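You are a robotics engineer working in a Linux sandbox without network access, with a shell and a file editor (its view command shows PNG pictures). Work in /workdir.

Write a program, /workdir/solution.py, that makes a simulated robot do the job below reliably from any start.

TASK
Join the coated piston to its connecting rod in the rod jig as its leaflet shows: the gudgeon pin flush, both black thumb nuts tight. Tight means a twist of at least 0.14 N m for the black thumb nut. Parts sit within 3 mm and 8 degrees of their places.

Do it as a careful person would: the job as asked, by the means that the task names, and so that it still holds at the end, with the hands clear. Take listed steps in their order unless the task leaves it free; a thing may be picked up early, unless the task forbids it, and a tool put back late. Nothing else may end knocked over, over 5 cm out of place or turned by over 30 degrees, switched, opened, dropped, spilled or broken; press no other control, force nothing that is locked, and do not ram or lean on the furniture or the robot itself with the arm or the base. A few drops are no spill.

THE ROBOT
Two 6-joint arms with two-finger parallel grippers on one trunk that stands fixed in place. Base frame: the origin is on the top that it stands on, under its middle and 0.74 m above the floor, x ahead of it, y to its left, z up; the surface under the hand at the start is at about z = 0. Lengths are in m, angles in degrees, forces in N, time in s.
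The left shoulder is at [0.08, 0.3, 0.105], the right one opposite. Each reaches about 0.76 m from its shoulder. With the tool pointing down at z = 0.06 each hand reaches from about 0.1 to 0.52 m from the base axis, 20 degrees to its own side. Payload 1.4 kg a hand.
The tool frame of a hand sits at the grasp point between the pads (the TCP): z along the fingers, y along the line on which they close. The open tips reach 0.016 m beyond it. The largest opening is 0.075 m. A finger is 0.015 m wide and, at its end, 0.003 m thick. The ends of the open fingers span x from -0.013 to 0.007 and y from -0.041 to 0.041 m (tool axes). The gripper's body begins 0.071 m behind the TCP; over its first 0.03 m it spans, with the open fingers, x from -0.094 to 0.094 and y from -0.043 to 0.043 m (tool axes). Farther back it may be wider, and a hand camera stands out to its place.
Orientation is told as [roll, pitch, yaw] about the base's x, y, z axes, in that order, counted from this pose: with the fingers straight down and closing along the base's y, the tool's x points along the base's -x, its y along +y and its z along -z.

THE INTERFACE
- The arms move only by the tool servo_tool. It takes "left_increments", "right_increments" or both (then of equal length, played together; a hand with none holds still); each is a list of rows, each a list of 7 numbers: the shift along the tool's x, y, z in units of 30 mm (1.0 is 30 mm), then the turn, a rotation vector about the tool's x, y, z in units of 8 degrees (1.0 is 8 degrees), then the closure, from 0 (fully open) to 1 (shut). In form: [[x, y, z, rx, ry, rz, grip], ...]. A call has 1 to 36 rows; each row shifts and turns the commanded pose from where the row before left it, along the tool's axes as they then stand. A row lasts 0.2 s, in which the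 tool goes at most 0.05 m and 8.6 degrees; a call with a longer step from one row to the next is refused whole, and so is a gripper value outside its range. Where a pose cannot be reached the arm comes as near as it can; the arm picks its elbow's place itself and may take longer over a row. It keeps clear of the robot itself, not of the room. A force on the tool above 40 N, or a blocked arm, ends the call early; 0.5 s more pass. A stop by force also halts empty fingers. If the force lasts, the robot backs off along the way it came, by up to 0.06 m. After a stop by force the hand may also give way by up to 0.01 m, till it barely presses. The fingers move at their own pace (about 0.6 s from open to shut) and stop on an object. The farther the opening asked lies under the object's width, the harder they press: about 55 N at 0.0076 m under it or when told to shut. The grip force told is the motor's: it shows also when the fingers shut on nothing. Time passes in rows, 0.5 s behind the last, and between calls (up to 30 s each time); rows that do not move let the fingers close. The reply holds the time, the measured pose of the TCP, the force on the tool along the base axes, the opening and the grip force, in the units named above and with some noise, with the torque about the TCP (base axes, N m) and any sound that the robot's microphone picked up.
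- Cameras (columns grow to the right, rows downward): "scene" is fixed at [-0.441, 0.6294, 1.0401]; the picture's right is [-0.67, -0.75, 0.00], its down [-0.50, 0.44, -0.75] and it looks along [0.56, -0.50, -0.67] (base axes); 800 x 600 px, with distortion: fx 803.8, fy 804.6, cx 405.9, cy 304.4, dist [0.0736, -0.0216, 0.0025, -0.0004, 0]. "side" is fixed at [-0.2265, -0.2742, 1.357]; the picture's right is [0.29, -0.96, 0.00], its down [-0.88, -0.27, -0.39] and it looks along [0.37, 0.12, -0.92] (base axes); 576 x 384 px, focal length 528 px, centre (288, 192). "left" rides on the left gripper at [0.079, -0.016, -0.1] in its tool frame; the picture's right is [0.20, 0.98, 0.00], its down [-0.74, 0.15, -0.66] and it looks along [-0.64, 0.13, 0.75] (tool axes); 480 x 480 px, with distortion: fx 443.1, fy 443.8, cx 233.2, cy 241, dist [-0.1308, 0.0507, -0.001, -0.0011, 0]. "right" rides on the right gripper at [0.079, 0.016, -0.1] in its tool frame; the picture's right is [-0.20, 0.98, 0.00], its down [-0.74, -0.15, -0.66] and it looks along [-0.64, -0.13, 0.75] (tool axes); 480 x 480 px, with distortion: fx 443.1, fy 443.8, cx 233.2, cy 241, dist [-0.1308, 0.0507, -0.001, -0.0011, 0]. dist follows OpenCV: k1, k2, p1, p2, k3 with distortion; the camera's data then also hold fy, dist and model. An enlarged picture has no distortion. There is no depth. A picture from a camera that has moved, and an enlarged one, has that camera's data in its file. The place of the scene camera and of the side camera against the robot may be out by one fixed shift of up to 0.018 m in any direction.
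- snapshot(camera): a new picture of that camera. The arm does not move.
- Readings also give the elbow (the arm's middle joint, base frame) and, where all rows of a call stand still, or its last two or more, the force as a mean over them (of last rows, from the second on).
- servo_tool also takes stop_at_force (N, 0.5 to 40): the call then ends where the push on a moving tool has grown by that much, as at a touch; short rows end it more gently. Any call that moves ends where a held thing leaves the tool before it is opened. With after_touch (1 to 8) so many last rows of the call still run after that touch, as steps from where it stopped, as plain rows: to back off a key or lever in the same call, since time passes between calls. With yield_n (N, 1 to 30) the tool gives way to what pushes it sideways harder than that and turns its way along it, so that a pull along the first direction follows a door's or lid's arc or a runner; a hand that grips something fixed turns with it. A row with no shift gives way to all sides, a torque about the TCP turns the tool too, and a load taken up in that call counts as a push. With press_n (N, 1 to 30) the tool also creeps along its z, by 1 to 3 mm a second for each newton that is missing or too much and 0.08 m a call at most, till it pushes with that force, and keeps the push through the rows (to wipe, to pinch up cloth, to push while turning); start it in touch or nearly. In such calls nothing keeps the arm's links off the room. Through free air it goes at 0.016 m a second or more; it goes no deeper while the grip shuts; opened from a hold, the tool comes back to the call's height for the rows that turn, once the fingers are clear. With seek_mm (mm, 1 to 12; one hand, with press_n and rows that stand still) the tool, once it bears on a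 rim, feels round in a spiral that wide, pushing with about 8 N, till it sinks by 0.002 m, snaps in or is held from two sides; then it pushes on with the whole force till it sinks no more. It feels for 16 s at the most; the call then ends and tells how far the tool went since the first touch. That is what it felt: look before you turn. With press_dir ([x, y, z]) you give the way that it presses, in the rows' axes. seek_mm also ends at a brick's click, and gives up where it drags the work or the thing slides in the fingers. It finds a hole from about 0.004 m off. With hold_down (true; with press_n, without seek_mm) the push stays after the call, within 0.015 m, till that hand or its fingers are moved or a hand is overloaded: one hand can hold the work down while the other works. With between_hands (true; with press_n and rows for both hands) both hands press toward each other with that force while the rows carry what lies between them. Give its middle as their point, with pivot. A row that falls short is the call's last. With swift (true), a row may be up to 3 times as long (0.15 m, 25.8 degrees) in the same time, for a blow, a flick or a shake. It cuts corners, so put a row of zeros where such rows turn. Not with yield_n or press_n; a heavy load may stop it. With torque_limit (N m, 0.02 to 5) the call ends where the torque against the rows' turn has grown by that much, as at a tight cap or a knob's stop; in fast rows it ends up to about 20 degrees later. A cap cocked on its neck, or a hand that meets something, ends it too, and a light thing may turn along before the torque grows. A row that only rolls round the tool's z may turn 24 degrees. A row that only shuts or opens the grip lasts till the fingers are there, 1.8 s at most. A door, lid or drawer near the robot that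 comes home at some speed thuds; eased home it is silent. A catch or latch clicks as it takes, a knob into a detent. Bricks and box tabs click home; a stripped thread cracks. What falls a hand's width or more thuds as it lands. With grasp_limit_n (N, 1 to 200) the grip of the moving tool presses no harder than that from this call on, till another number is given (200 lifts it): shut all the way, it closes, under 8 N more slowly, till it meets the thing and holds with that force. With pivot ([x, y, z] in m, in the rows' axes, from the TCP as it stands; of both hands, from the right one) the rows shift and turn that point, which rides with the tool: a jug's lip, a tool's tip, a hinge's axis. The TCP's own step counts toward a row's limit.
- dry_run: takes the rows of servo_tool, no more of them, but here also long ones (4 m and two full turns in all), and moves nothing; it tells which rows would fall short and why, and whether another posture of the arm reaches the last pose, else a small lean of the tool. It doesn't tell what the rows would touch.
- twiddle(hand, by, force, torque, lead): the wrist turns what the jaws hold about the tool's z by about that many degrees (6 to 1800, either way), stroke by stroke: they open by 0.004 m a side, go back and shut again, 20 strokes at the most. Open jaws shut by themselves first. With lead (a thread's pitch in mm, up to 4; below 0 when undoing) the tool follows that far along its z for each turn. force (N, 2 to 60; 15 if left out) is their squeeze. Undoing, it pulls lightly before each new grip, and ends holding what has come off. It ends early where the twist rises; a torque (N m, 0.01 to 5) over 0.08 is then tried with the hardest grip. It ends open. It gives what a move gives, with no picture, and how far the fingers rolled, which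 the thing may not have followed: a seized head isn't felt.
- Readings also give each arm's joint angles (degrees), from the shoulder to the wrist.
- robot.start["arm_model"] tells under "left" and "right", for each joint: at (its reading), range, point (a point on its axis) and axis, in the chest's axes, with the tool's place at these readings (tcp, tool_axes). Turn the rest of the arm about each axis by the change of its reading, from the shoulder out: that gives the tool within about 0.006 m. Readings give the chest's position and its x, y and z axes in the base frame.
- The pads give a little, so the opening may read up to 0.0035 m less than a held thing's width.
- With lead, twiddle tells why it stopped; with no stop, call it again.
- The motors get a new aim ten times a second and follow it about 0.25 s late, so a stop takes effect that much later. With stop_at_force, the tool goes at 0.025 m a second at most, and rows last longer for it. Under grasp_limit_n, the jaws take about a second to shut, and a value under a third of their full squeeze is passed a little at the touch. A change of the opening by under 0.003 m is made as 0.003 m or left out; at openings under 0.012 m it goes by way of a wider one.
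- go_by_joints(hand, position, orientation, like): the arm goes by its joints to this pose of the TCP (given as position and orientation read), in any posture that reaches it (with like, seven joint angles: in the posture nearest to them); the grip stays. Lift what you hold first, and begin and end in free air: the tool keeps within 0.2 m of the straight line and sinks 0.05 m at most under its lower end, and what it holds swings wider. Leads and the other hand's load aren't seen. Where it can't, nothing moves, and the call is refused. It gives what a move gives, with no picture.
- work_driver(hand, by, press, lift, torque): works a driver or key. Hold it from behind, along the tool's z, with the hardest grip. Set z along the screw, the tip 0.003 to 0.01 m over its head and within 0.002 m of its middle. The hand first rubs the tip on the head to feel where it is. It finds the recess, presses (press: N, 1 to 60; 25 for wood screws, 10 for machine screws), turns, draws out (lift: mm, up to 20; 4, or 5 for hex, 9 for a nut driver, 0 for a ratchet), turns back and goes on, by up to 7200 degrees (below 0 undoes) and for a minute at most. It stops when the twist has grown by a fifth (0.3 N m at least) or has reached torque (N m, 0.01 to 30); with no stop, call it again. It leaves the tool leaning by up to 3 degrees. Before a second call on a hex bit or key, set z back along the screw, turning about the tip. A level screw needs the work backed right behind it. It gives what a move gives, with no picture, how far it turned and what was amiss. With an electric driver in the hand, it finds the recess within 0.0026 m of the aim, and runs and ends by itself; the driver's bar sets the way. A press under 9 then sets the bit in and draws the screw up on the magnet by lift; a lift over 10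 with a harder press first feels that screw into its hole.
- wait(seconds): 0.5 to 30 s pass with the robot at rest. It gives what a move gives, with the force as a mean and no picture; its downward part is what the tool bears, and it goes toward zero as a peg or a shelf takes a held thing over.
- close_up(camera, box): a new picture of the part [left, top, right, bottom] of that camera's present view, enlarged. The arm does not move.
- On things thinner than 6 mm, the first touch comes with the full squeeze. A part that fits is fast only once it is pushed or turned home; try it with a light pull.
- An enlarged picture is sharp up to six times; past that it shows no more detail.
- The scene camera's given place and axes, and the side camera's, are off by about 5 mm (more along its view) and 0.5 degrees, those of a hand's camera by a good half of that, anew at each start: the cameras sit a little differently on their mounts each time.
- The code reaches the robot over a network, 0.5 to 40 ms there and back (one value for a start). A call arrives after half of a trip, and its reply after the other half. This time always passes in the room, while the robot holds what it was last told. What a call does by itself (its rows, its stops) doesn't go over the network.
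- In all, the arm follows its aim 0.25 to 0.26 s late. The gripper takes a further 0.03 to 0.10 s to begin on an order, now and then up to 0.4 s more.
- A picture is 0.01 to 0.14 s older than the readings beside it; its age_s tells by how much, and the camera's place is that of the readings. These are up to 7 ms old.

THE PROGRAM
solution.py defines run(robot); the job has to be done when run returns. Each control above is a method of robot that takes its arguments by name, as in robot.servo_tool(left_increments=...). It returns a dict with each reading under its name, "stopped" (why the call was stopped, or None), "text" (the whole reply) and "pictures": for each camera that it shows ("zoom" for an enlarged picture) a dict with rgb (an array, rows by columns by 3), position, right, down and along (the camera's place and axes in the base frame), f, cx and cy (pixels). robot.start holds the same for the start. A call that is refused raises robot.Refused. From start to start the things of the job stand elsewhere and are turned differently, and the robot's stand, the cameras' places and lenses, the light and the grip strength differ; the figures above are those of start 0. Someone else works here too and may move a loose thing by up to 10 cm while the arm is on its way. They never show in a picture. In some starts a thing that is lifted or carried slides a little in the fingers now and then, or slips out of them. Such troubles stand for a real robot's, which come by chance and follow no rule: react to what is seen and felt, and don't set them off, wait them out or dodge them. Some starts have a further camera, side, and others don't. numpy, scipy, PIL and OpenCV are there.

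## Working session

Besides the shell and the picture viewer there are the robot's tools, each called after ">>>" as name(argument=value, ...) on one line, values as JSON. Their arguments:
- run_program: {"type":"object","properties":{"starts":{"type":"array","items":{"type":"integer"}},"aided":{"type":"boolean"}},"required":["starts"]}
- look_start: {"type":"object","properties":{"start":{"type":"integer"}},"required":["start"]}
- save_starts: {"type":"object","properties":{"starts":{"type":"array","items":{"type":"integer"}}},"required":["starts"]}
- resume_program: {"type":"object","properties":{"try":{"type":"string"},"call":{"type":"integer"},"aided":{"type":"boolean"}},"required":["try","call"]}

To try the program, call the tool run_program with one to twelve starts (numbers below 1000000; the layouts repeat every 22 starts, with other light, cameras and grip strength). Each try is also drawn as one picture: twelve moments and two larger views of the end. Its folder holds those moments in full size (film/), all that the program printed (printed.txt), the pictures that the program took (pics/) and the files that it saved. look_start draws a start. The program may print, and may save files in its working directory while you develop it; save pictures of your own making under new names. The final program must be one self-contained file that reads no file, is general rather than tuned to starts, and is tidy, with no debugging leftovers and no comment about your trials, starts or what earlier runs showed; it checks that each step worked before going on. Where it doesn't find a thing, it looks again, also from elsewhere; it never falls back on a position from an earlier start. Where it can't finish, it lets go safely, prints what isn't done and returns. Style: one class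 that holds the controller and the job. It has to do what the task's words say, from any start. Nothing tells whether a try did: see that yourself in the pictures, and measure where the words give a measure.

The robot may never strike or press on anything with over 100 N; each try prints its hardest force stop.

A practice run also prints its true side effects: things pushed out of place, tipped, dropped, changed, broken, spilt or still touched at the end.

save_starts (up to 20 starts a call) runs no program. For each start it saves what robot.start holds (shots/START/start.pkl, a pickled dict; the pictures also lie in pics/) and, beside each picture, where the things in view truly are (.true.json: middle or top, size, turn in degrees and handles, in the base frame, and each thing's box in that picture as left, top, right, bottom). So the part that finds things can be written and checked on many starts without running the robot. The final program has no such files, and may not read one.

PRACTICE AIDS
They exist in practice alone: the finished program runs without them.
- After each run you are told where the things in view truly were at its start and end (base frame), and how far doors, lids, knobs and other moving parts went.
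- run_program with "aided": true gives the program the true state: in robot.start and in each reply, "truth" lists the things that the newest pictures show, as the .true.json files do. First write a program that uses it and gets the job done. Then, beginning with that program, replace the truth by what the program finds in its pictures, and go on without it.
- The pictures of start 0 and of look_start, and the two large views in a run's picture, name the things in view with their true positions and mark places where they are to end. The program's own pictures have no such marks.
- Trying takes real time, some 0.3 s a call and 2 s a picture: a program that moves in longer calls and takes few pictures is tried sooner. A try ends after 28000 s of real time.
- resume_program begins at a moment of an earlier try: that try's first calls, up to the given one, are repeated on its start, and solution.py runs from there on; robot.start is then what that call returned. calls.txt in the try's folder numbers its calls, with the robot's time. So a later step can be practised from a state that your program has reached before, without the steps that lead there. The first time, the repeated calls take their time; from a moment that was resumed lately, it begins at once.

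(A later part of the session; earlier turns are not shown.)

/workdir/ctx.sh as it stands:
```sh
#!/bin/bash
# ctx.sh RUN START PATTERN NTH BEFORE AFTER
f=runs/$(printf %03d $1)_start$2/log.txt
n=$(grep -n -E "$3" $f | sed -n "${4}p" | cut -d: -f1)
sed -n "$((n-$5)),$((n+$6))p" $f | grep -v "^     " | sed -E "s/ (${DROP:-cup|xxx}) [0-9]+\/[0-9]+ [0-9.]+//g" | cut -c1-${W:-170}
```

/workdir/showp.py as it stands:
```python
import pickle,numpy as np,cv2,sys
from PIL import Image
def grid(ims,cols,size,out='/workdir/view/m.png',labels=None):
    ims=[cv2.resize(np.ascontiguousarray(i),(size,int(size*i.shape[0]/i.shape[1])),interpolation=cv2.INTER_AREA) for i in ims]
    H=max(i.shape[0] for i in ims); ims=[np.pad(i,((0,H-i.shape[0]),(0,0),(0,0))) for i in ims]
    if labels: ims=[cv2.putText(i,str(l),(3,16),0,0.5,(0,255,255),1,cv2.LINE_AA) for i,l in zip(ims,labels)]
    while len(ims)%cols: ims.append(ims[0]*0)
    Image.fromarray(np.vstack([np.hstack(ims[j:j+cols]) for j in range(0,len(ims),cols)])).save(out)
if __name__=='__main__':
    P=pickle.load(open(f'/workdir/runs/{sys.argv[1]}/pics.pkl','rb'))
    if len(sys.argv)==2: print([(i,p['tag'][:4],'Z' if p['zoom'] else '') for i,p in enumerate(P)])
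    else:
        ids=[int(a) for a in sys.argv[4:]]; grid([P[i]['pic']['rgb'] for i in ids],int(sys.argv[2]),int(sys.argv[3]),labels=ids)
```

```bash
cd /workdir && DROP="cup|pis|rod|pin" W=200 ./ctx.sh 29 12 "PICK shell" 1 8 50; cat devtail.py | head -150
```

```text
  #223 r [-0.18  0.62 -0.23 | 0.04  0.07  0.09]  jig 64/846 0.1
STEP gudgeon pin True t 809.5 
CHECKPOINT gudgeon pin call 558 t 809.5 cpu 192
 open_up shell right 14.3 room 2.0 2s
PICK shell lower shell right 19.1 at [ 219.07 -182.83   21.55] tilts [21, 28] tcp [-22.25   0.    -1.31] z [ 0.5  -0.   -0.87] x [-0.87  0.   -0.5 ] way [0. 0. 1.] cpu 195
  grip right 30.8 -> 31.0 0.1
  #224 r   jig 58/664 1.8 she 74/247 1.9
  settle True 1 2.0 -> [-0.20 -0.40 -0.87 | 0.12 -0.05  0.08] F [2.0, -0.5, -0.6]
  #225 r   jig 63/577 1.0 she 70/238 0.5
  settle True 2 5.2 -> [-0.18 -0.28  0.00 | 0.04  0.27  0.07] F [0.7, 0.6, -0.1]
  #226 r   jig 63/483 0.9 !she* 31/320 13.2
  settle True 0 0.6 -> [-0.41 -0.33 -0.22 | 0.02  0.25  0.15] F [0.7, 0.6, -0.1]
  grip right 0.0 -> 0.0 16.2
TROUBLE the shell is not in the hand
REGROUP lower shell
  grip right 26.8 -> 27.0 0.1
  ident shell False 0.55 #228 score 0.64 shown 0.69 colour 0.88 around 0.04 [ 195.75 -170.06   12.58]
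  ident shell False 0.55 #229 score 0.66 shown 0.78 colour 0.85 around 0.00 [ 195.88 -170.26   11.92]
  bearings #230 r True  jig 74/318 1.5 AFTER jig 63/483 0.9 !she* 31/320 13.2 jig 64/458 1.3
  ident shell True 0.45 #231 score 0.69 shown 1.00 colour 0.78 around 0.00 [ 195.99 -170.25   10.33]
regrouped; missing []
 open_up shell right 13.3 room 2.0 3s
 open_up shell right 15.0 room 2.0 1s
PICK shell RELAY right 3.2 at [ 287.46 -301.47    0.21] tilts [25, 51] tcp [  0.    12.3  -16.32] z [ 0.   -0.42  0.91] x [ 0.   -0.91 -0.42] way None cpu 238
  grip right 49.0 -> 49.0 0.0
  #232 r   she 66/313 7.2
  settle True 1 2.4 -> [ 0.71  0.58  0.48 |-0.20  0.08  0.16] F [-0.4, 0.2, -0.7]
  #233 r   she 61/310 1.0
  settle False 1 6.5 -> [ 1.57  0.51 -6.09 | 0.30 -0.33  0.22] F [-4.6, 0.4, 2.0]
  #234 r   she 59/305 0.4
  settle False 2 6.3 -> [ 1.57  0.64 -6.23 | 0.04 -0.88  0.16] F [1.0, 0.7, 2.0]
TROUBLE the hand was held up on its way to the shell
REGROUP lower shell
  ident shell True 0.55 #238 score 0.67 shown 1.00 colour 0.91 around 0.00 [ 287.21 -301.91    1.49]
regrouped; missing []
 open_up shell right 13.3 room 2.0 3s
 open_up shell right 15.0 room 2.0 1s
PICK shell RELAY right 2.3 at [ 287.85 -302.28    0.08] tilts [25, 51] tcp [  0.    12.3  -16.32] z [ 0.   -0.42  0.91] x [ 0.   -0.91 -0.42] way None cpu 275
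  grip right 49.0 -> 49.0 0.0
  #239 r   she 67/317 4.8
  settle True 0 1.5 -> [ 1.31  0.73 -0.02 | 0.03 -0.23 -0.15] F [0.1, 0.3, 0.1]
  #240 r   she 62/311 0.5
  settle False 3 4.9 -> [ 0.25  0.22 -4.71 | 0.25 -0.57  0.01] F [0.2, 0.5, 2.2]
  #241 r   she 62/311 0.7
  settle False 1 4.7 -> [ 0.38  0.26 -4.62 |-0.22 -0.94 -0.11] F [0.9, -0.4, 2.4]
TROUBLE the hand was held up on its way to the shell
REGROUP lower shell
  ident shell True 0.55 #244 score 0.69 shown 1.00 colour 0.92 around 0.00 [ 288.73 -300.46   -0.36]
regrouped; missing []
 open_up shell right 13.3 room 2.0 3s
 open_up shell right 15.0 room 2.0 1s
PICK shell RELAY right 1.3 at [ 288.54 -300.67    0.06] tilts [25, 51] tcp [  0.    12.3  -16.32] z [ 0.   -0.42  0.91] x [ 0.   -0.91 -0.42] way None cpu 307
  grip right 49.0 -> 49.0 0.0
  #245 r   she 69/315 6.0
  settle True 0 1.1 -> [ 1.06  0.08 -0.35 | 0.15 -0.15 -0.13] F [-1.4, 1.1, -1.4]
import pickle,time,os,sys,traceback,io,glob,json
np.set_printoptions(precision=2,suppress=True,linewidth=180)
ALLMESH=[MAST,PALM,FINGERS[-1],FINGERS[1],*LINKS,*CAMERA_BODY.values(),JIG,*SHAPES.values(),POSTS,BASE_PLATE,LEAFLET,TRAY,FURNITURE,LEAFLET_ZONE,WORK_AREA,LEAFLET_ROOM]
MESHID={id(m):i for i,m in enumerate(ALLMESH)}
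class PK(pickle.Pickler):
    def persistent_id(s,o): return MESHID.get(id(o))
class UK(pickle.Unpickler):
    def persistent_load(s,i): return ALLMESH[i]
class Proxy:
    def __init__(s,r,n=0): s.r=r; s.n=n; s.start=r.start; s.Refused=r.Refused; s.log=[]
    def __getattr__(s,k):
        f=getattr(s.r,k)
        def g(*a,**kw):
            s.n+=1; return f(*a,**kw)
        return g
LOG=None
def log(*a):
    global LOG
    if LOG is None: LOG=open('log.txt','w',buffering=1)
    print(*a,file=LOG)
def fmt(t): return '['+' '.join('%5.2f'%x for x in t[:3]*1e3)+' |'+' '.join('%5.2f'%x for x in t[3:]/DEG)+']'
class Dev(PistonJob):
    npic=0; step=None; gate=None; pulses=[]; keep=True
    def picture(s,camera,around=None,size=None):
        s.flush(); v=super().picture(camera,around,size); Dev.npic+=1; v.n=Dev.npic; s.last=v; v.drawn=[]; return v
    def flush(s):
        v=getattr(s,'last',None)
        if v is None or not Dev.keep: return
        d=dict(png=cv2.imencode('.jpg',v.rgb,[1,97])[1],**{k:getattr(v,k) for k in('focal','centre','size','pose','camera','screens','drawn','n')},things=s.things() if s.jig.pose is not None else [])
        os.makedirs('v',exist_ok=True); PK(open('v/%03d.pkl'%v.n,'wb')).dump(d); s.last=None
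    def sight(s,view,thing,*a):
        before=inverse(view.pose)@thing.pose; LAST.clear(); r=super().sight(view,thing,*a)
        if r is not None:
            f=max(LAST,key=lambda f:f.score); view.drawn.append((thing.kind,r,f.score,thing.shape,inverse(view.pose)@thing.pose if r else inverse(view.pose)@f.move@thing.pose))
            s.marks=getattr(s,'marks','')+' %s%s %.0f/%d %.1f'%('' if r else '!',thing.kind[:3]+'*'*(len(LAST)>1),f.score*100,f.count,np.linalg.norm(f.twist*FINE_WEIGHTS)*1e3)
        return r
    def look_at(s,camera,part,others=()):
        s.marks=''; r=super().look_at(camera,part,others); t=''
        if s.step is not None and np.linalg.norm(part.pose[:3,3]-s.seat(s.step)[:3,3])<.12 and (part.pose[2,3]>.011):
            g=s.gate or s.step.gates[-1]; S=s.seat(s.step,0,g.mate); R=S[:3,:3]@s.step.place[:3,:3].T
            t=-gap_at(carry(part.pose,g.point),part.pose,S); t=fmt(np.r_[R.T@(carry(part.pose,g.point)-carry(S,g.point)),R.T@t[3:]])
        log('  #%d %s'%(Dev.npic,camera[0]),t,s.marks); return r
    def take_bearings(s,hand):
        m=getattr(s,'marks',''); s.marks=''; r=super().take_bearings(hand); log('  bearings #%d'%Dev.npic,hand[0],r,s.marks,'AFTER'+m if '!' in m else ''); s.marks=''; return r
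    def settle(s,hand,goal,point,tol,*o,**k):
        n=s.robot.n; a=gap_at(point,s.tool(hand),goal); r=super().settle(hand,goal,point,tol,*o,**k)
        log('  settle',r,s.robot.n-n,'%.1f ->'%(np.linalg.norm(a*FINE_WEIGHTS)*1e3),fmt(gap_at(point,s.tool(hand),goal)),'F',s.readings[hand+'_force']); return r
    def play(s,hand,aims,**o):
        arm=s.arms[hand]; b=arm.read; c=arm.command; br=arm.breaks.copy(); r=super().play(hand,aims,**o)
        if not r and 'torque_limit' not in o: log('  STOPPED',hand,s.readings['stopped'],[k for k in s.readings if 'reach' in k])
        Dev.pulses.append((hand,b,c,np.array(aims[-4:]),len(aims),arm.read,br,s.readings[hand+'_joint angles'],arm.load and arm.load.kind,s.readings[hand+'_force'],s.readings[hand+'_moment'])); return r
    def set_grip(s,hand,o,**k):
        super().set_grip(hand,o,**k); log('  grip',hand,'%.1f -> %.1f'%(o*1e3,s.arms[hand].opening*1e3),s.readings[hand+'_grasp_force'])
    def pick(s,p):
        s.step=getattr(p.stops[1],'step',None); s.gate=s.step and s.step.gates[0]
        log('PICK',p.part.kind,s.step.name if s.step else 'RELAY',p.hand,'%.1f'%p.rating,'at',p.part.pose[:3,3]*1e3,'tilts',[int(angle_between((st.pose@g)[:3,2],-EZ)) for st,g in zip(p.stops,p.tools)],'tcp',p.tools[1][:3,3]*1e3,'z',p.tools[1][:3,2],'x',p.tools[1][:3,0],'way',s.step and s.step.way,'cpu %.0f'%time.process_time()); return super().pick(p)
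    def post_watcher(s,hand,tools,part,pose,gate):
        s.gate=gate; r=super().post_watcher(hand,tools,part,pose,gate); o=OTHER[hand]
        e=s.jig.pose[:3,:3].T@((s.tool(o)@s.arms[o].mount)[:3,3]-carry(pose,gate.point))
        log(' watcher',r,'az %.0f el %.0f d %.0f'%(np.degrees(np.arctan2(e[1],e[0])),np.degrees(np.arctan2(e[2],np.hypot(*e[:2]))),np.linalg.norm(e)*1e3)); return r
    def thread(s,hand,step,gate,free): log(' thread',gate.mate,gate.contact*1e3); r=super().thread(hand,step,gate,free); log(' through'); return r
    def shift(s,hand,goal,length=4*MM,free=True,push=0):
        r=super().shift(hand,goal,length,free,push)
        if np.any(push): log('  SHOVE',push/DEG,'left',fmt(gap_at(goal[:3,3],s.tool(hand),goal)),'F',s.readings[hand+'_force'])
        return r
    def push(s,hand,part,step,stance):
        log(' PUSH',hand,'gap %.1f'%(s.gap(part,step,PUSH_GATE)*1e3),'z',(s.seat(step)@stance)[:3,2]); s.stance=(hand,step,stance); return super().push(hand,part,step,stance)
    def tap(s,*a): log(' TAP'); super().tap(*a); s.stance=None; log(' pushed')
    def gauge(s,hand,part,step):
        s.marks=''; r=super().gauge(hand,part,step); e=carry(inverse(s.seat(step)),s.last.pose[:3,3]); st=getattr(s,'stance',None)
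        log('  gauge #%d'%Dev.npic,hand[0],r,'ang %.0f'%angle_between(np.abs(e),EY),'y %.2f'%(s.gap(part,step,PUSH_GATE)*step.way[1]*1e3),'level %.2f'%(s.level(*st)*1e3) if st else '',s.marks); return r
    def state(s):
        t=''
        for n,p in s.placed.items():
            if n!='jig': L=inverse(s.jig.pose)@p.pose; t+='\n     %-12s'%n+fmt(np.r_[L[:3,3]-p.place[:3,3],rotation_vector(L@inverse(p.place))])
        return t
    def move_aside(s,parts,plan):
        log('ASIDE for',plan.part.kind); r=super().move_aside(parts,plan); log('aside',r); return r
    def open_up(s,part,holds,stops):
        t=time.process_time(); r=super().open_up(part,holds,stops); log(' open_up',part.kind,r and '%s %.1f'%(r.hand,r.rating),'room %.1f'%(stops[0].room*1e3),'%.0fs'%(time.process_time()-t)); return r
    def regroup(s,ways): 
        log('REGROUP',ways[0].name)
        try: super().regroup(ways)
        except Exception: log('TROUBLE in regroup',traceback.format_exc()[-400:]); raise
        log('regrouped; missing',[p.kind for p in s.missing()])
    def attempt(s,ways):
        try: super().attempt(ways)
        except Trouble as e: log('TROUBLE',e); raise
        except Exception: log('TROUBLE',traceback.format_exc()); raise
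    def plan_stroke(s,part,step):
        h,t=super().plan_stroke(part,step); s.step=step; s.gate=step.gates[0]; log('STROKE PLAN',h,len(t)*6,'tilt %.0f'%angle_between(t[0,:3,2],-EZ),'q',backward(s.arms[h].base,s.seat(step)@t[[0,len(t)//2,-1]]).ravel()/DEG); return h,t
    def turn_nut(s,hand,tools):
        r=super().turn_nut(hand,tools); log('TURN',r); return r
    def glide(s,hand,path,free=True,push=0,**o):
        r=super().glide(hand,path,free,push,**o)
        if o: R=s.readings; log('  stroke',r,R['stopped'],'q',R[hand+'_joint angles'],'lag',(path[-1]-s.joints(hand))/DEG,'F',R[hand+'_force'],'M',R[hand+'_moment'],'w',R[hand+'_grip_width'],[l for l in R['text'].split('\n') if 'sound' in l.lower() or 'heard' in l.lower()])
        return r
    def identify(s,camera,part,*a):
        FITS.clear(); r=super().identify(camera,part,*a); b=FITS[0]
        log('  ident',part.kind,r,a[0].score,'#%d'%Dev.npic,'score %.2f shown %.2f colour %.2f around %.2f'%(b.score,b.shown,b.colour,b.around),b.pose[:3,3]*1e3); return r
    def save(s,name):
        s.flush(); d={k:v for k,v in vars(s).items() if k not in('robot','readings','last','mishaps')}
        PK(open('ck_%s.pkl'%name.replace(' ','_'),'wb')).dump(dict(job=d,n=s.robot.n,npic=Dev.npic)); log('CHECKPOINT',name,'call',s.robot.n,'t',s.readings['time_s'],'cpu %.0f'%time.process_time())
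    @classmethod
    def load(c,robot,path):
        d=UK(open(path,'rb')).load(); s=c.__new__(c); vars(s).update(d['job']); s.robot=Proxy(robot,d['n']); Dev.npic=d['npic']
        for a in s.arms.values():
            if not hasattr(a,'sag'): a.sag=np.zeros(6); a.sides=np.zeros(6); a.breaks=np.array([BREAKS,BREAKS])
        s.patch(); s.note(robot.start); return s
    def patch(s):
        s.step=s.gate=None
        for a in s.arms.values(): a.failures=[]
        if not hasattr(s.jig,'biases'):
            for t in [s.jig,*s.parts]: t.place=None; t.biases={h: Record(slot=s.allot([1]*6),value=np.zeros(6),sight=EZ,count=1) for h in HANDS}
            for n,p in s.placed.items():
                if n!='jig': p.place=[x[0].place for x in STEPS if x[0].name==n][0]; s.jostle(p,0)
        for n,p in s.placed.items(): p.place=np.eye(4) if n=='jig' else [x[0].place for x in STEPS if x[0].name==n][0]
LAST=[]; _locate=locate
def locate(*a):
    r=_locate(*a); LAST.append(r); return r
FITS=[]; _part_fit=part_fit
def part_fit(*a):
    r=_part_fit(*a); FITS.append(r); return r
def guarded(f):
    def run(robot):
        box=[]
        try: f(robot,box)
        except Exception: log(traceback.format_exc()); print(traceback.format_exc()[-600:])
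        if box: box[0].flush()
        pickle.dump(Dev.pulses,open('pulses.pkl','wb')); print('cpu %.0f'%time.process_time())
    return run
```

```bash
cd /workdir && cat off.py | head -50; python off.py 29 4 380 12:224,225,226,228,231,232,233,234
```

```text
# offline access to a checkpoint: from off import *; j=ck(14,0,'survey')
import sys; sys.path.insert(0,'/workdir')
from solution import *
from showp import grid
import solution
solution.LOG=sys.stdout
def rundir(run,start): return glob.glob('/workdir/runs/%03d_start%d*'%(run,start))[0] if not glob.glob('/workdir/runs/%03d_start%d'%(run,start)) else '/workdir/runs/%03d_start%d'%(run,start)
def ck(run,start,name):
    d=UK(open(rundir(run,start)+'/ck_%s.pkl'%name,'rb')).load(); s=Dev.__new__(Dev); vars(s).update(d['job']); s.patch()
    for a in s.arms.values():
        if not hasattr(a,'sag'): a.sag=np.zeros(6); a.sides=np.zeros(6); a.breaks=np.array([BREAKS,BREAKS])
    return s
def getview(run,start,n):
    d=UK(open(rundir(run,start)+'/v/%03d.pkl'%n,'rb')).load(); v=Record(**d); v.rgb=cv2.imdecode(d['png'],1); v.tones=cv2.GaussianBlur(np.log(v.rgb.astype(np.float32)+25),(0,0),.8); v.responses={}; return v
def draw(v,plain=False,spacing=7):
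    img=v.rgb.copy()
    if not plain:
        B=[(sh,v.pose@T) for k,r,s,sh,T in v.drawn]
        for (k,r,s,sh,T),b in zip(v.drawn,B):
            P,A=visible_edges(v,[b],[x for x in v.things if not(x[0] is sh and np.linalg.norm(x[1][:3,3]-b[1][:3,3])<.01 and angle_between(x[1][:3,2],b[1][:3,2])<90)],spacing)
            for u,w in project(v,P): cv2.circle(img,(int(u*16),int(w*16)),12,(0,255,0) if r else (255,0,0),-1,cv2.LINE_AA,4)
    return img
if __name__=='__main__':
    a=sys.argv; plain='-p' in a; a=[x for x in a if x!='-p']; run,cols,size=map(int,a[1:4]); ims=[];lab=[]
    for x in a[4:]:
        st,ns=x.split(':')
        for n in ns.split(','): ims.append(draw(getview(run,int(st),int(n)),plain)); lab.append('%s:%s'%(st,n))
    grid(ims,cols,size,labels=lab)
```

View /workdir/view/m.png

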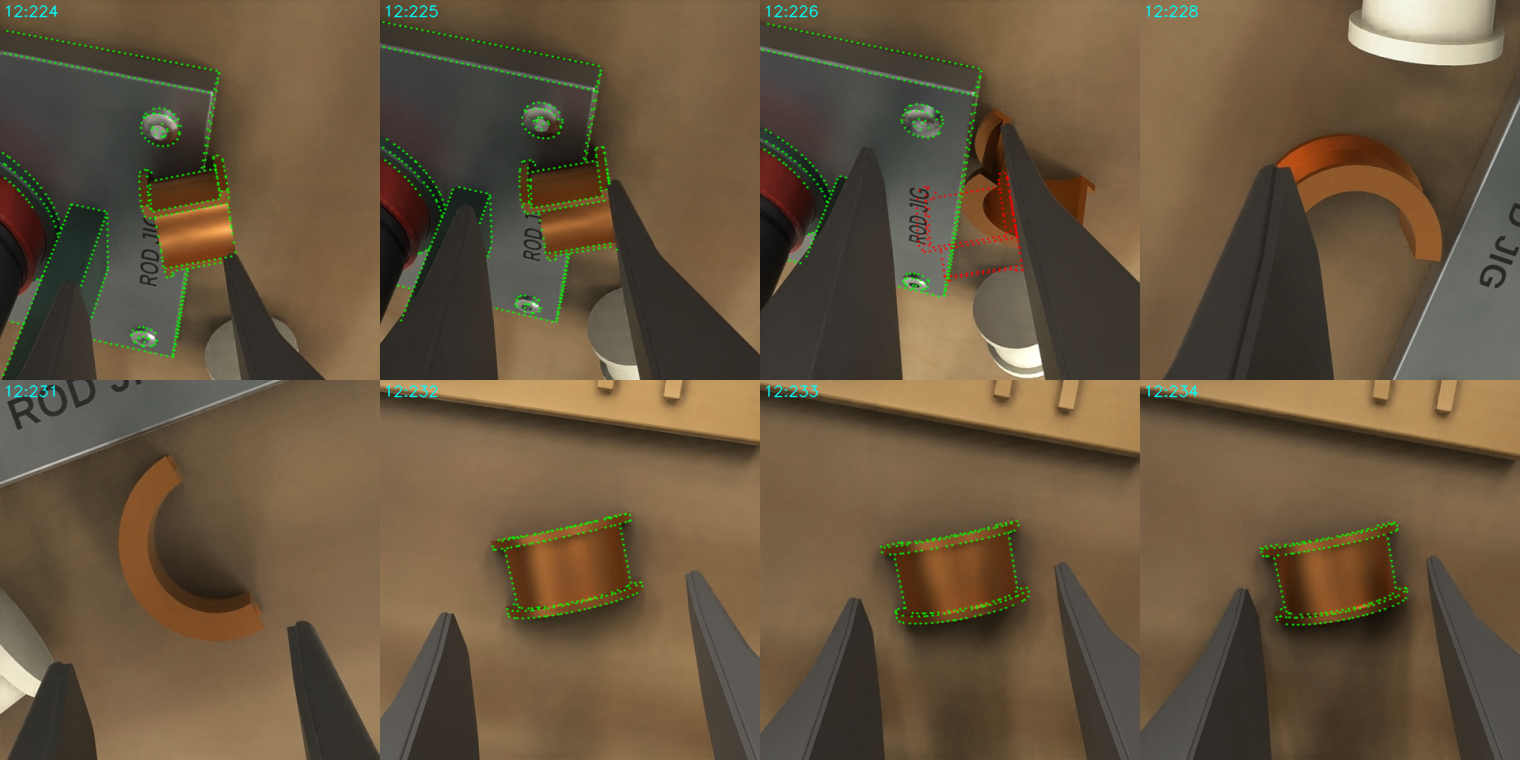

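```bash
cd /workdir && sed -n 1,72p src/b_models.py; grep -n "PICK_GAP\|ROOMS\|RELEASE_GAP" src/*.py | head -5
```

```text
# z, back x, front x, inner y, outer y at the back, outer y at the front, in the tool's axes
FINGER = [(15.3, -6.4, 4.2, 0.0, 3.0, 3.0), (2.3, -20.1, 4.9, 0.5, 3.9, 4.9), (-12.9, -32.3, 5.6, 1.1, 5.5, 6.9),
          (-38.0, -52.5, 6.7, 2.0, 12.8, 16.0), (-56.8, -70.0, 7.6, 2.7, 23.8, 23.8),
          (-63.9, -88.0, 7.9, 2.9, 23.8, 23.8)]


def finger(side):
    sections = [[(back, side * inner, z), (front, side * inner, z), (front, side * front_y, z), (back, side * back_y, z)]
                for z, back, front, inner, back_y, front_y in FINGER]
    return mesh(sweep(np.array(sections), [(0, 0), (1, 0), (1, 1), (0, 1)]))


FINGERS = {side: finger(side) for side in (-1, 1)}
PALM = mesh(block(-94, 6, -42, 42, -84, -64), block(-94, -40, -25, 25, -102, -84))
CAMERA_BODY = {hand: mesh(block(68, 101, side * 16 - 15, side * 16 + 15, -122, -89), block(-15, 70, -12, 12, -130, -108))
               for hand, side in zip(HANDS, (-1, 1))}
HAND_CORNERS = {hand: np.r_[PALM.points, CAMERA_BODY[hand].points] for hand in HANDS}
LINKS = [mesh(tube(0, 42, 0, 70, sides=12), block(-25, 55, -45, 45, 70, 140)),
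         mesh(block(-30, 30, -42, 42, -30, 295)),
         mesh(prism([(-35, -30), (25, -35), (85, 35), (275, 35), (275, 88), (35, 88), (-35, 20)], -40, 40)),
         mesh(block(-30, 106, -33, 33, -33, 33), block(42, 106, -33, 33, 33, 85)),
         mesh(tube(0, 31, -30, 84, axis='x', sides=12))]


def hand_bodies(tool, opening):
    return [(FINGERS[side], tool @ frame((0, side * opening / 2, 0))) for side in (-1, 1)] + [(PALM, tool)]


def arm_bodies(hand, base, joints, opening):
    frames = link_frames(base, joints)
    return list(zip(LINKS, frames)) + [(CAMERA_BODY[hand], frames[-1])] + hand_bodies(frames[-1], opening)


MAST = mesh(tube(0, 52, 0, 65, sides=16), tube(0, 40, 65, 130, sides=12),
            hull([(x - 0.35 * z, y, z + 100) for x in (-25, 25) for y in (-25, 25) for z in (0, 600)]))
BASE_PLATE = mesh(block(-37, 37, -100, 100, 0, 5))
LINK_POINTS = {k: surface_points(LINKS[k], 22 * MM) for k in (1, 2, 3, 4)}
LINK_POINTS[1] = LINK_POINTS[1][LINK_POINTS[1][:, 2] > 0.06]


def cloud(shape, spacing):
    if spacing not in shape.clouds:
        shape.clouds[spacing] = surface_points(shape, spacing)
    return shape.clouds[spacing]


def body_points(bodies, spacing):
    """Surface points of (mesh, pose) bodies; large meshes get them farther apart."""
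    return np.concatenate([carry(pose, cloud(shape, max(spacing, min(shape.radius / 50, 12 * MM)))) for shape, pose in bodies])


def distance_field(points, limit, margin=0.0):
    """A function that tells how far any points are from a margin round these, divided by a caution, up to a limit."""
    tree = cKDTree(points, balanced_tree=False)

    @cache
    def cells_near(reach):
        low, near = points.min(0) - 2.5 * reach, np.zeros((np.ptp(points, axis=0) / reach).astype(int) + 6, bool)
        near[tuple(((points - low) / reach).astype(int).T)] = True
        return low, maximum_filter(near, 3)

    def distances(others, caution=1):
        reach = caution * limit + margin
        low, near = cells_near(reach)
        cells = np.moveaxis(((others - low) / reach).astype(int), -1, 0)
        close, found = near.ravel()[np.ravel_multi_index(cells, near.shape, mode='clip')], np.full(others.shape[:-1], reach)
        found[close] = np.minimum(tree.query(others[close], distance_upper_bound=reach)[0], reach)
        return (found - margin) / caution

    return distances
src/b_arm.py:29:BACK_OFF, LIFT, PICK_GAP, RELEASE_GAP = np.array([45, 40, 5, 3]) * MM
src/b_arm.py:30:ROOMS = np.array([2, 1.2, 0.7]) * MM
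src/i_hands.py:73:        return Record(pose=pose, move=EZ * LIFT, back=BACK_OFF, gap=PICK_GAP, room=ROOMS[0], step=None)
src/i_hands.py:78:        return Record(pose=pose, move=move, back=step.back, gap=RELEASE_GAP, room=ROOMS[0], step=step)
src/i_hands.py:119:        for room in ROOMS:
```

```bash
cd /workdir && cat src/f_move.py
```

```text
# ---------------------------------------------------------------- the job

class Trouble(Exception):
    """A step did not work."""


class PistonJob:
    def __init__(self, robot):
        self.robot, self.mishaps = robot, (Trouble, robot.Refused, ValueError)
        self.rng = np.random.default_rng(0)
        self.doubt = np.zeros((0, 0))
        self.arms = {hand: Record(slot=self.allot(ARM_DOUBT), errors=np.zeros(21), base=ARM_BASE[hand], command=None,
                                  grip=0.0, load=None, hold=None, misses=0, failures=[], sag=np.zeros(6), sides=np.zeros(6),
                                  breaks=np.array([BREAKS, BREAKS]))
                     for hand in HANDS}
        self.jig, *self.parts = (Record(slot=self.allot([0] * 6), kind=kind, shape=shape, pose=None, place=None)
                                 for kind, shape in [('jig', JIG)] + [(kind, SHAPES[kind]) for kind in PARTS])
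        self.jig.place = np.eye(4)
        for thing in [self.jig, *self.parts]:
            thing.biases = {hand: Record(slot=self.allot([1] * 6), value=np.zeros(6), sight=EZ, count=1) for hand in HANDS}
        self.placed = {'jig': self.jig}
        self.room, self.wood, self.lenses, self.hunches = {}, {}, {}, []
        self.errand = None
        self.note(robot.start)
        for hand, arm in self.arms.items():
            arm.sighted = arm.read
            arm.given_mount = arm.mount = self.find_mount(hand)

    # ------------------------------------------------------------ readings and rows

    def note(self, reply):
        self.readings = reply
        for hand, arm in self.arms.items():
            arm.read = read_joints(reply, hand)
            arm.opening = reply[hand + '_grip_width']
            if arm.load:
                arm.load.pose = self.tool(hand) @ arm.hold
        return reply

    def joints(self, hand):
        return self.arms[hand].read + self.offsets(hand)

    def offsets(self, hand):
        arm = self.arms[hand]
        return arm.errors[OFFSETS] + arm.errors[PLAY] - BACKLASH * arm.sides

    def margin(self, hand, joints):
        return joint_margin(joints - self.offsets(hand))

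    def tool(self, hand):
        return forward(self.arms[hand].base, self.joints(hand))

    def anchor(self, hand):
        """Makes sure that the commanded pose, from which rows count, is known."""
        arm = self.arms[hand]
        if arm.command is None:
            aim = np.clip(arm.read + self.sag(hand, self.joints(hand)), JOINT_LOW, JOINT_HIGH)
            tool = forward(ARM_BASE[hand], aim)
            orientation = Rotation.from_matrix(tool[:3, :3] @ DOWN).as_euler('xyz', degrees=True)
            with suppress(self.robot.Refused):
                self.note(self.robot.go_by_joints(hand=hand, position=tool[:3, 3].tolist(), orientation=orientation.tolist(),
                                                  like=list(self.readings[hand + '_joint angles'])))
            arm.command = aim

    def rows(self, hand, start, aims):
        tools = forward(ARM_BASE[hand], np.array([start, *aims]))
        steps = inverse(tools[:-1]) @ tools[1:]
        return [[*(step[:3, 3] / 0.03).tolist(), *(rotation_vector(step) / DEG / 8).tolist(), self.arms[hand].grip]
                for step in steps]

    def play(self, hand, aims, **options):
        """Sends the arm through joint aims, given as readings; tells whether it ran them all."""
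        arm = self.arms[hand]
        self.anchor(hand)
        path = [arm.command]
        for aim in np.clip(aims, JOINT_LOW, JOINT_HIGH):
            step = np.abs(self.rows(hand, path[-1], [aim])[0][:6])
            count = int(max(np.linalg.norm(step[:3]) / 1.5, np.linalg.norm(step[3:]))) + 1
            path += list(np.linspace(path[-1], aim, count + 1)[1:])
        for first in range(1, len(path), 36):
            aims = path[first:first + 36]
            reply = self.note(self.robot.servo_tool(**{hand + '_increments': self.rows(hand, arm.command, aims)}, **options))
            arm.command = aims[-1]
            if reply['stopped'] or any('out of reach' in key for key in reply):
                arm.command = None
                return False
        return True

    def sag(self, hand, joints):
        """How much an arm's aims have to lie beyond where it is to rest: what its load needs and what has been learnt."""
        arm = self.arms[hand]
        if not arm.load:
            return arm.sag
        middle = carry(forward(arm.base, joints) @ arm.hold, arm.load.shape.middle)
        return arm.sag + KINDS[arm.load.kind].weight * joint_effects(arm.base, joints, middle)[2] / STIFFNESS

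    def glide(self, hand, path, free=True, push=0, **options):
        """Follows a row of joint angles, leading each joint by its friction and a push; in free air it learns how they sag."""
        arm, aims = self.arms[hand], []
        last = self.joints(hand)
        for joints in path:
            moving = np.abs(joints - last) > 0.08 * DEG
            arm.sides, last = np.where(moving, np.sign(joints - last), arm.sides), np.where(moving, joints, last)
            trailing = np.abs(path[-1] - last) > 0.08 * DEG
            rest = joints - self.offsets(hand) + self.sag(hand, joints)
            aims.append(rest + push + arm.sides * np.where(moving | trailing, LAG, PRELOAD))
        goal = path[-1] - self.offsets(hand)
        if not self.play(hand, [*aims, aims[-1], aims[-1], rest + arm.sides * PRELOAD], **options):
            return False
        learning = 0.4 * moving * (free | (BREAKS == 0) & (len(path) == 1) & ~np.any(push))
        arm.sag = np.clip(arm.sag + learning * np.clip(goal - arm.read, -DEG, DEG), -MOST_SAG, MOST_SAG)
        return True

    def glide_afresh(self, hand, path):
        """Glides from a newly set command, so that the small errors of many rows don't add up."""
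        self.arms[hand].command = None
        return self.glide(hand, path)

    def pulse(self, hand, wanted):
        """Breaks some joints loose for one small step, and learns from it how large a pulse that takes."""
        arm = self.arms[hand]
        self.anchor(hand)
        before, sign, which = arm.read, np.sign(wanted), ((wanted < 0).astype(int), np.arange(6))
        rest = np.where(BREAKS, before + self.sag(hand, self.joints(hand)), arm.command)
        done = self.play(hand, [rest + sign * arm.breaks[which] + wanted / PULSE_GAIN, rest + wanted / 2])
        moved = sign * (arm.read - before)
        least = np.where(moved < 0.04 * DEG, 0.1, -0.15) * BREAKS
        change = np.clip(0.5 * (np.abs(wanted) - moved) / PULSE_GAIN, least, 0.3 * BREAKS)
        arm.breaks[which] = np.clip(arm.breaks[which] + change * np.abs(sign), 0, 2.5 * BREAKS)
        return done

    def error(self, hand, goal, point, tolerance):
        """How far a point of the tool is from where a pose has it, in tolerances along and about the jig's axes."""
        return self.scales(tolerance) @ gap_at(point, self.tool(hand), goal)

    def scales(self, tolerance):
        return block_diag(*[self.jig.pose[:3, :3].T] * 2) / tolerance[:, None]

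    def settle(self, hand, goal, point, tolerance, free=True, tries=20):
        """Brings the tool to a pose by pulses; tells whether it got there. It gives up where longer steps fall short."""
        arm, held_up = self.arms[hand], 0
        learnt = arm.breaks.copy(), arm.sag
        for _ in range(tries):
            gap, start = self.error(hand, goal, point, tolerance), self.joints(hand)
            if np.linalg.norm(gap) < 1 or held_up > 2 * free:
                break
            wanted = steadiest_move(self.scales(tolerance) @ joint_effects(arm.base, start, point), gap)
            if np.abs(wanted).max() > DEG or np.abs(wanted[BREAKS == 0]).max() > 0.15 * DEG:
                wanted *= np.abs(wanted) > BREAKS / 3
                held_up += 3 * (not self.glide(hand, [start + wanted], free))
                held_up += np.abs(start + wanted - self.joints(hand)).max() > 0.8 * DEG
            else:
                held_up += 3 * (not self.pulse(hand, wanted * (BREAKS > 0)))
        there = np.linalg.norm(self.error(hand, goal, point, tolerance)) < 1
        if not there and (held_up > 2 or not free):
            arm.breaks, arm.sag = learnt
        return there

    def advance(self, hand, goal, point, tolerance, free, way, force):
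        """Takes a short step along a way, with a force added if it sticks; tells whether the tool came on."""
        def left():
            return gap_at(point, self.tool(hand), goal)[:3] @ way

        enough = max(1.2 * MM, left() - MM)
        self.settle(hand, goal, point, tolerance, free, 16 if free else 8)
        if left() > enough and force:
            push = force * way @ joint_effects(self.arms[hand].base, self.joints(hand), point)[:3] / STIFFNESS
            self.shift(hand, goal, 8 * MM, False, push)
        return left() < enough

    def straight(self, hand, goal, length):
        """Tool poses on the straight line to a goal, about a length apart."""
        start = self.tool(hand)
        twist = pose_twist(inverse(start) @ goal)
        count = int(np.linalg.norm(twist * FINE_WEIGHTS) / length) + 1
        return np.array([start @ twist_pose(twist * k / count) for k in range(1, count + 1)])

    def shift(self, hand, goal, length=4 * MM, free=True, push=0):
        """Glides on a straight line to a pose of the tool, about a length a row."""
        path = backward(self.arms[hand].base, self.straight(hand, goal, length))
        return (self.margin(hand, path) > -3).all() and self.glide(hand, path, free, push)

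    def set_grip(self, hand, opening, **options):
        arm = self.arms[hand]
        self.anchor(hand)
        arm.grip = float(np.clip(1 - opening / WIDEST, 0, 1))
        self.play(hand, [arm.command] * 3, **options)

    # ------------------------------------------------------------ keeping clear

    def bodies(self, hand):
        arm = self.arms[hand]
        return arm_bodies(hand, arm.base, self.joints(hand), arm.opening)

    def trunk(self):
        shift = np.mean([arm.errors[SHIFT] for arm in self.arms.values()], axis=0)
        return [(MAST, frame(shift))] + [(BASE_PLATE, arm.base) for arm in self.arms.values()]

    def things(self, *without):
        """The jig and the parts, as far as they have been found, as bodies."""
        return [(thing.shape, thing.pose) for thing in [self.jig, *self.parts]
                if thing.pose is not None and not any(thing is other for other in without)]

    def obstacles(self, hand, limit=0.03, without=(), others=None):
        """The distance field of what a hand has to keep from; others stand for the other arm. The robot shies from itself."""
        mast, *plates = self.trunk()
        things = [*self.room.values(), *plates, *self.things(self.arms[hand].load, *without)]
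        robot = [mast, *(self.bodies(OTHER[hand]) if others is None else others)]
        fields = distance_field(body_points(things, 2 * MM), limit), distance_field(body_points(robot, 10 * MM), limit, SHYNESS)
        return lambda points, caution: np.minimum(*(field(points, caution) for field in fields))

    def clearance(self, hand, joints, obstacles, opening, close=False):
        """For each set of joint angles, how far the arm keeps from obstacles, the table and itself.

        Close to the work, the load is left out, the fingertips may come nearer to the table, and the room counts the
        less the farther it is from them."""
        arm = self.arms[hand]
        frames = link_frames(arm.base, np.nan_to_num(joints))
        bodies = hand_bodies(np.eye(4), opening) + [(CAMERA_BODY[hand], np.eye(4))]
        links = np.concatenate([carry(frames[k], points) for k, points in LINK_POINTS.items()], axis=1)
        if close:
            fine, coarse = body_points(bodies[:2], 3 * MM), body_points(bodies[:2], 6 * MM)
            groups = [(fine[fine[:, 2] > -8 * MM], 1), (coarse[coarse[:, 2] < -8 * MM], 1.5),
                      (body_points(bodies[2:], 8 * MM), 2.5)]
        else:
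            bodies += [(arm.load.shape, arm.hold)] if arm.load else []
            groups = [(body_points(bodies, 14 * MM), 1)]
        room = [np.linalg.norm(frames[4][:, :2, 3] - arm.base[:2, 3], axis=1) - 0.07]
        for points, caution in [(carry(frames[-1], points), caution) for points, caution in groups] + [(links, 1 + 4 * close)]:
            room += [obstacles(points, caution).min(1), (points[..., 2].min(1) + close * 2.5 * MM) / caution]
        for link, length, radius in ((0, 0.14, 0.06), (1, 0.29, 0.055)):
            local = carry(inverse(frames[link]) @ frames[-1], body_points(bodies, 0.03))
            local[..., 2] -= np.clip(local[..., 2], 0, length)
            room.append(np.linalg.norm(local, axis=2).min(1) - radius)
        return np.min(room, axis=0)

    def route(self, hand, goal, margin):
        """A clear way through the air to some joint angles, as joint angles in short steps, or None."""
        start, opening, obstacles = self.joints(hand), self.arms[hand].opening, self.obstacles(hand)
        ends = np.array([start, goal])
        room = self.clearance(hand, ends, obstacles, opening)
        tight = room - 0.2 * np.abs(room) - MM

        def clear(joints):
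            away = np.abs((joints[:, None] - ends) * LEVERS).sum(2)
            needed = np.minimum((tight + 0.1 * away).min(1), margin)
            return (self.clearance(hand, joints, obstacles, opening) >= needed)

        nodes, refused = ends, []
        for spread in (0, 8, 15, 25, 40):
            shares = self.rng.choice([0, 0, 0.25, 0.5, 0.75, 1, 1], (4 * spread, 1))
            lifts = self.rng.uniform(0, 1, (4 * spread, 6)) * [0, -1.5, -1, 1, 0, 0]
            new = start + shares * (goal - start) + spread * DEG * (lifts + self.rng.normal(0, 0.5, lifts.shape))
            new = new[self.margin(hand, new) > 2]
            nodes = np.r_[nodes, new[clear(new)]] if len(new) else nodes
            lengths = np.linalg.norm((nodes[:, None] - nodes) * LEVERS, axis=2) + 0.01
            for _ in range(60):
                for a, b in refused:
                    lengths[a, b] = lengths[b, a] = 0
                before = dijkstra(lengths, indices=1, return_predecessors=True)[1]
                if before[0] < 0:
                    break
                legs, a = {}, 0
                while a != 1:
                    legs[a, before[a]] = joint_steps(nodes[a], nodes[before[a]], 0.02)
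                    a = before[a]
                blocked = [leg for leg, steps in legs.items() if not clear(steps).all()]
                if not blocked:
                    return np.concatenate([joint_steps(nodes[a], nodes[b], 0.06) for a, b in legs])
                refused += blocked
        return None

    def travel(self, hand, goal):
        if np.abs(goal - self.joints(hand)).max() < 1.5 * DEG:
            return True
        for margin in (0.025, 0.025, 0.015, 0.008):
            path = self.route(hand, goal, margin)
            if path is not None and self.glide_afresh(hand, path):
                return True
        return False

    def viewpoints(self, hand, point, distances, elevations, count=1500, others=None):
        """Joint angles from which the hand's camera has a point in clear view, above the fingers."""
        arm = self.arms[hand]
        angles = np.c_[self.rng.uniform(-180, 180, count), 90 - self.rng.uniform(*elevations, count),
                       self.rng.uniform(-180, 180, count)]
        cameras = np.tile(np.eye(4), (count, 1, 1))
        cameras[:, :3, :3] = Rotation.from_euler('ZYZ', angles, degrees=True).as_matrix() @ DOWN
        cameras[:, :3, 3] = point - cameras[:, :3, 2] * self.rng.uniform(*distances, (count, 1))
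        joints = backward(arm.base, cameras @ turned(EX, -11) @ inverse(arm.mount))
        joints = joints[self.margin(hand, joints) > 5]
        return joints[self.clearance(hand, joints, self.obstacles(hand, others=others), arm.opening) > 0.025]
```

```bash
cd /workdir && for k in 9 10 13 14; do DROP="cup|pis|rod|pin" W=160 ./ctx.sh 29 12 "PICK shell" $k 0 14 | grep -v "ident\|open_up" ; echo; done
```

```text
PICK shell RELAY left 7.7 at [275.7   13.87   0.04] tilts [30, 46] tcp [  0.    13.45 -16.02] z [ 0.   -0.5   0.87] x [ 0.   -0.87 -0.5 ] way None cpu 441
  grip left 49.0 -> 48.7 0.1
  #276 l   she 73/307 7.6
  settle True 0 1.8 -> [-1.74  0.17  0.31 |-0.30 -0.09  0.19] F [2.1, -1.4, -1.0]
  #277 l   she 65/301 1.6
  settle False 20 4.4 -> [ 0.39  1.28 -3.07 | 0.68 -1.21  0.29] F [-0.3, 1.5, 0.7]
  #278 l   she 64/301 1.0
  settle False 1 3.4 -> [ 0.07  0.97 -3.06 | 0.70 -0.93 -0.23] F [-0.7, 2.0, 1.1]
  grip left 0.0 -> 0.0 35.0
TROUBLE the shell is not in the hand
REGROUP lower shell
  grip left 45.0 -> 44.6 0.0
regrouped; missing []

PICK shell RELAY right 7.7 at [242.12 -37.95   0.02] tilts [29, 46] tcp [  0.    13.45 -16.02] z [ 0.   -0.5   0.87] x [ 0.   -0.87 -0.5 ] way None cpu 461
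  grip right 49.0 -> 48.7 0.1
  #282 r   she 70/309 6.0
  settle True 1 3.4 -> [ 0.02  0.33  0.55 | 0.40 -0.24  0.29] F [-0.4, 1.9, -0.6]
  #283 r   jig 49/64 0.9 she 62/309 1.5
  settle False 1 7.6 -> [ 4.12  1.01 -6.09 | 0.78 -0.13 -0.04] F [-4.3, 0.4, 3.2]
  #284 r   jig 46/70 1.0 she 62/308 0.4
  settle False 1 7.7 -> [ 1.88  0.94 -6.34 | 0.68  0.47 -0.26] F [-3.2, 1.3, 3.4]
TROUBLE the hand was held up on its way to the shell
REGROUP lower shell
regrouped; missing []
PICK shell RELAY right 21.9 at [241.04 -42.44   7.43] tilts [2, 6] tcp [  4.29   0.   -21.01] z [-0.34  0.    0.94] x [0.94 0.   0.34] way None cpu 493

PICK shell RELAY right 6.7 at [240.85 -19.99  -0.05] tilts [29, 46] tcp [  0.    13.45 -16.02] z [ 0.   -0.5   0.87] x [ 0.   -0.87 -0.5 ] way None cpu 547
  grip right 49.0 -> 48.7 0.1
  #299 r   she 71/315 3.7
  settle True 1 2.4 -> [-0.76  0.16  0.80 | 0.49 -0.29  0.15] F [-1.4, -0.2, -0.5]
  #300 r   she 67/310 1.9
  settle False 20 4.4 -> [ 0.87 -1.04 -3.27 |-0.04  0.40 -0.08] F [1.1, -1.8, 0.9]
  #301 r   she 67/311 1.5
  settle False 13 3.5 -> [-0.46 -0.07 -3.37 |-0.26 -0.61  0.30] F [3.8, 0.6, 2.3]
  grip right 0.0 -> 0.0 16.0
TROUBLE the shell is not in the hand
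REGROUP lower shell
  grip right 45.0 -> 44.6 0.0
  bearings #304 r True  jig 73/130 1.8 

PICK shell RELAY left 7.7 at [220.2  -15.7    0.23] tilts [29, 46] tcp [  0.    13.45 -16.02] z [ 0.   -0.5   0.87] x [ 0.   -0.87 -0.5 ] way None cpu 581
  grip left 49.0 -> 48.7 0.1
  #306 l   she 70/309 5.8
  settle True 2 3.5 -> [ 0.11 -0.20  0.06 | 0.28  0.02 -0.21] F [2.1, -1.3, 0.7]
  #307 l   she 62/303 1.0
  settle False 1 4.5 -> [-0.56 -2.56 -3.18 | 0.01 -0.29 -0.04] F [0.3, 2.6, 0.3]
  #308 l   she 64/303 1.7
  settle False 13 5.2 -> [ 0.77  0.38 -3.47 |-0.04 -0.68  0.26] F [4.5, 0.1, 2.2]
  grip left 0.0 -> 0.0 28.6
TROUBLE the shell is not in the hand
STEP lower shell False t 1891.0 
```

```bash
cd /workdir && DROP="cup|pis|rod|pin" W=160 ./ctx.sh 29 2 "PICK shell upper" 1 0 62
```

```text
PICK shell upper shell right 11.6 at [ 345.21 -343.28    0.1 ] tilts [5, 5] tcp [  1.03   0.   -29.76] z [-0.09  0.    1.  ] x [1.   0.   0.09] way [0. 0. 1.] c
  grip right 30.8 -> 30.9 0.1
  #348 r   jig 66/224 4.8 she 68/295 16.2
  settle True 0 1.1 -> [-1.04  0.02 -0.14 |-0.01 -0.06  0.06] F [2.4, -1.0, 0.1]
  #349 r   jig 75/145 1.2 she 69/310 1.7
  settle True 2 2.9 -> [ 0.22 -0.62 -0.49 |-0.20 -0.54 -0.13] F [-3.2, -1.8, -1.7]
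  #350 r   jig 72/169 0.9 she 71/302 1.2
  settle True 6 0.8 -> [ 0.08 -0.21 -0.31 |-0.18 -0.05  0.13] F [-1.5, 0.6, -0.6]
  grip right 0.0 -> 20.6 8.8
  #351 r   jig 64/560 3.1 she 71/267 0.5
  STOPPED right stopped in row 29 (right hand): the held thing left the tool; the commanded pose is now the measured one []
TROUBLE the shell is not in the hand
REGROUP upper shell
  grip right 26.8 -> 27.0 0.1
  bearings #352 r True  jig 66/340 2.2 
 watcher True az -173 el 35 d 213
  bearings #353 l True  jig 62/423 1.7 
 watcher True az 161 el 10 d 265
  #354 l [-1.13 -0.28 37.03 |-0.13  0.46  0.23]  jig 53/86 1.9 she 50/49 2.6 spo 50/183 6.0 !she* 29/313 15.0
  #355 r [-1.09 -0.34 37.00 |-0.12  0.45  0.22]  jig 49/84 0.9 she 69/69 0.6 spo 49/255 3.7 !she* 42/248 27.2
  bearings #378 r True  jig 62/395 6.9 AFTER jig 49/84 0.9 she 69/69 0.6 spo 49/255 3.7 !she* 42/248 27.2 jig 70/354 1.0 jig 66/405 2.2 jig 71/513 1.7 jig 72/54
 watcher True az -170 el 38 d 202
  bearings #379 l True  jig 61/409 1.2 
 watcher True az 150 el 51 d 205
  #380 l [ 0.70 -5.57  2.42 |-19.82 -2.84  0.09]  jig 55/270 0.7 she 58/44 2.1 spo 77/150 1.1 she* 51/286 11.9
  bearings #382 r True  jig 59/447 8.4 AFTER !jig 12/248 0.1 !pis 25/86 0.6 !rod 15/332 1.5 !she 15/46 2.2 !spo 9/226 2.3
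  #383 r [ 0.20 -5.20  3.47 |-20.73 -0.08 -0.83]  jig 62/199 0.6 she 70/52 0.6 spo 72/181 1.0 she 70/283 2.6
regrouped; missing []
 open_up shell right 8.0 room 2.0 1s
 open_up shell right 12.0 room 2.0 1s
PICK shell RELAY right 17.6 at [ 339.61 -219.69  116.36] tilts [49, 47] tcp [  7.28   0.   -25.28] z [-0.71  0.    0.71] x [0.71 0.   0.71] way None cpu 291
  grip right 30.8 -> 31.0 0.1
  #384 r   jig 63/266 2.3 she 69/233 1.6
  settle True 2 3.2 -> [-0.96 -0.13  1.15 | 0.37 -0.02  0.34] F [0.3, 2.6, -0.3]
  #385 r   jig 68/287 1.3 she 72/213 1.8
  settle True 1 4.3 -> [ 0.36 -0.58  0.30 | 0.38 -0.28  0.48] F [-1.0, 0.2, -0.9]
  #386 r   jig 65/289 1.0 she* 70/197 2.1
  settle True 3 3.3 -> [-0.16  0.09  0.40 |-0.21 -0.17 -0.06] F [0.7, 1.8, 0.0]
  grip right 0.0 -> 26.1 14.4
TROUBLE the shell is not in the hand
REGROUP upper shell
  grip right 32.1 -> 32.1 0.0
  bearings #387 r True  jig 71/361 1.7 
 watcher True az 178 el 33 d 200
  bearings #388 l True  jig 62/484 3.4 
 watcher True az 164 el 48 d 240
  #389 l   jig 65/485 0.7 she 55/84 0.5 spo 45/166 9.8 she 63/301 3.5
  #390 r   jig 73/303 0.2 she 66/96 0.7 spo 55/155 10.2 she 73/276 1.6
regrouped; missing []
 open_up shell right 8.1 room 2.0 1s
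 open_up shell right 11.4 room 2.0 1s
PICK shell RELAY right 19.0 at [ 340.06 -218.86  116.81] tilts [34, 32] tcp [  7.75   0.   -25.42] z [-0.5   0.    0.87] x [0.87 0.   0.5 ] way None cpu 300
  grip right 30.8 -> 32.1 0.0
  #391 r   jig 68/289 1.1 she 68/272 0.8
  settle True 0 1.8 -> [ 0.80  1.18 -1.10 | 0.09  0.12  0.24] F [-0.7, 0.2, -0.1]
  #392 r   jig 69/280 1.0 she 69/256 0.4
  settle False 1 5.9 -> [ 1.92 -0.51 -4.11 |-0.27 -0.17  0.01] F [-4.9, -0.5, 0.6]
  #393 r   jig 70/273 0.9 she* 60/224 2.3
  settle False 1 5.9 -> [ 2.21 -0.85 -5.54 |-0.80 -0.08 -0.01] F [-0.2, 1.6, 5.6]
TROUBLE the hand was held up on its way to the shell
REGROUP upper shell
  bearings #394 r True  jig 72/397 2.7 
 watcher True az 175 el 35 d 197
```

```bash
cd /workdir && for f in runs/02[4-9]_start*/log.txt; do awk -v f=$f '/^PICK/{p=$2" "$3; n=0} {n++} /held thing left/{print f, p, "lines", n, $5,$6,$7}' $f; done; echo; for f in runs/02[7-9]_start*/log.txt; do awk -v f=$f '/^PICK/{p=$2" "$3; n=0} {n++} /^  grip/{g=$3" "$4" "$5} /TROUBLE.*not in the hand/{print f, p, "lines", n, g}' $f; done | cut -c6-
```

```text
runs/026_start1/log.txt nut far lines 173 row 28 (right
runs/028_start17/log.txt rod rod lines 11 row 10 (left
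runs/028_start17/log.txt shell RELAY lines 12 row 11 (right
runs/028_start18/log.txt shell RELAY lines 10 row 5 (right
runs/028_start7/log.txt pin gudgeon lines 11 row 19 (right
runs/028_start7/log.txt pin gudgeon lines 46 row 2 (right
runs/029_start17/log.txt piston piston lines 10 row 14 (right
runs/029_start2/log.txt rod rod lines 11 row 7 (left
runs/029_start2/log.txt shell upper lines 11 row 29 (right

028_start17/log.txt rod rod lines 12 0.0 -> 60.0
028_start17/log.txt shell RELAY lines 10 0.0 -> 0.0
028_start17/log.txt shell RELAY lines 10 0.0 -> 0.0
028_start18/log.txt shell RELAY lines 10 0.0 -> 1.4
028_start18/log.txt shell RELAY lines 11 0.0 -> 37.3
028_start7/log.txt pin gudgeon lines 12 0.0 -> 15.2
028_start7/log.txt pin gudgeon lines 48 0.0 -> 14.3
029_start12/log.txt shell lower lines 10 0.0 -> 0.0
029_start12/log.txt shell RELAY lines 10 0.0 -> 0.0
029_start12/log.txt shell RELAY lines 10 0.0 -> 0.0
029_start12/log.txt shell RELAY lines 10 0.0 -> 0.0
029_start14/log.txt piston RELAY lines 10 0.0 -> 0.0
029_start17/log.txt piston piston lines 11 0.0 -> 50.8
029_start2/log.txt rod rod lines 12 0.0 -> 60.2
029_start2/log.txt shell upper lines 12 0.0 -> 20.6
029_start2/log.txt shell RELAY lines 10 0.0 -> 26.1
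029_start2/log.txt shell RELAY lines 10 0.0 -> 26.6
029_start2/log.txt shell RELAY lines 10 0.0 -> 25.5
029_start2/log.txt shell RELAY lines 10 0.0 -> 26.5
```

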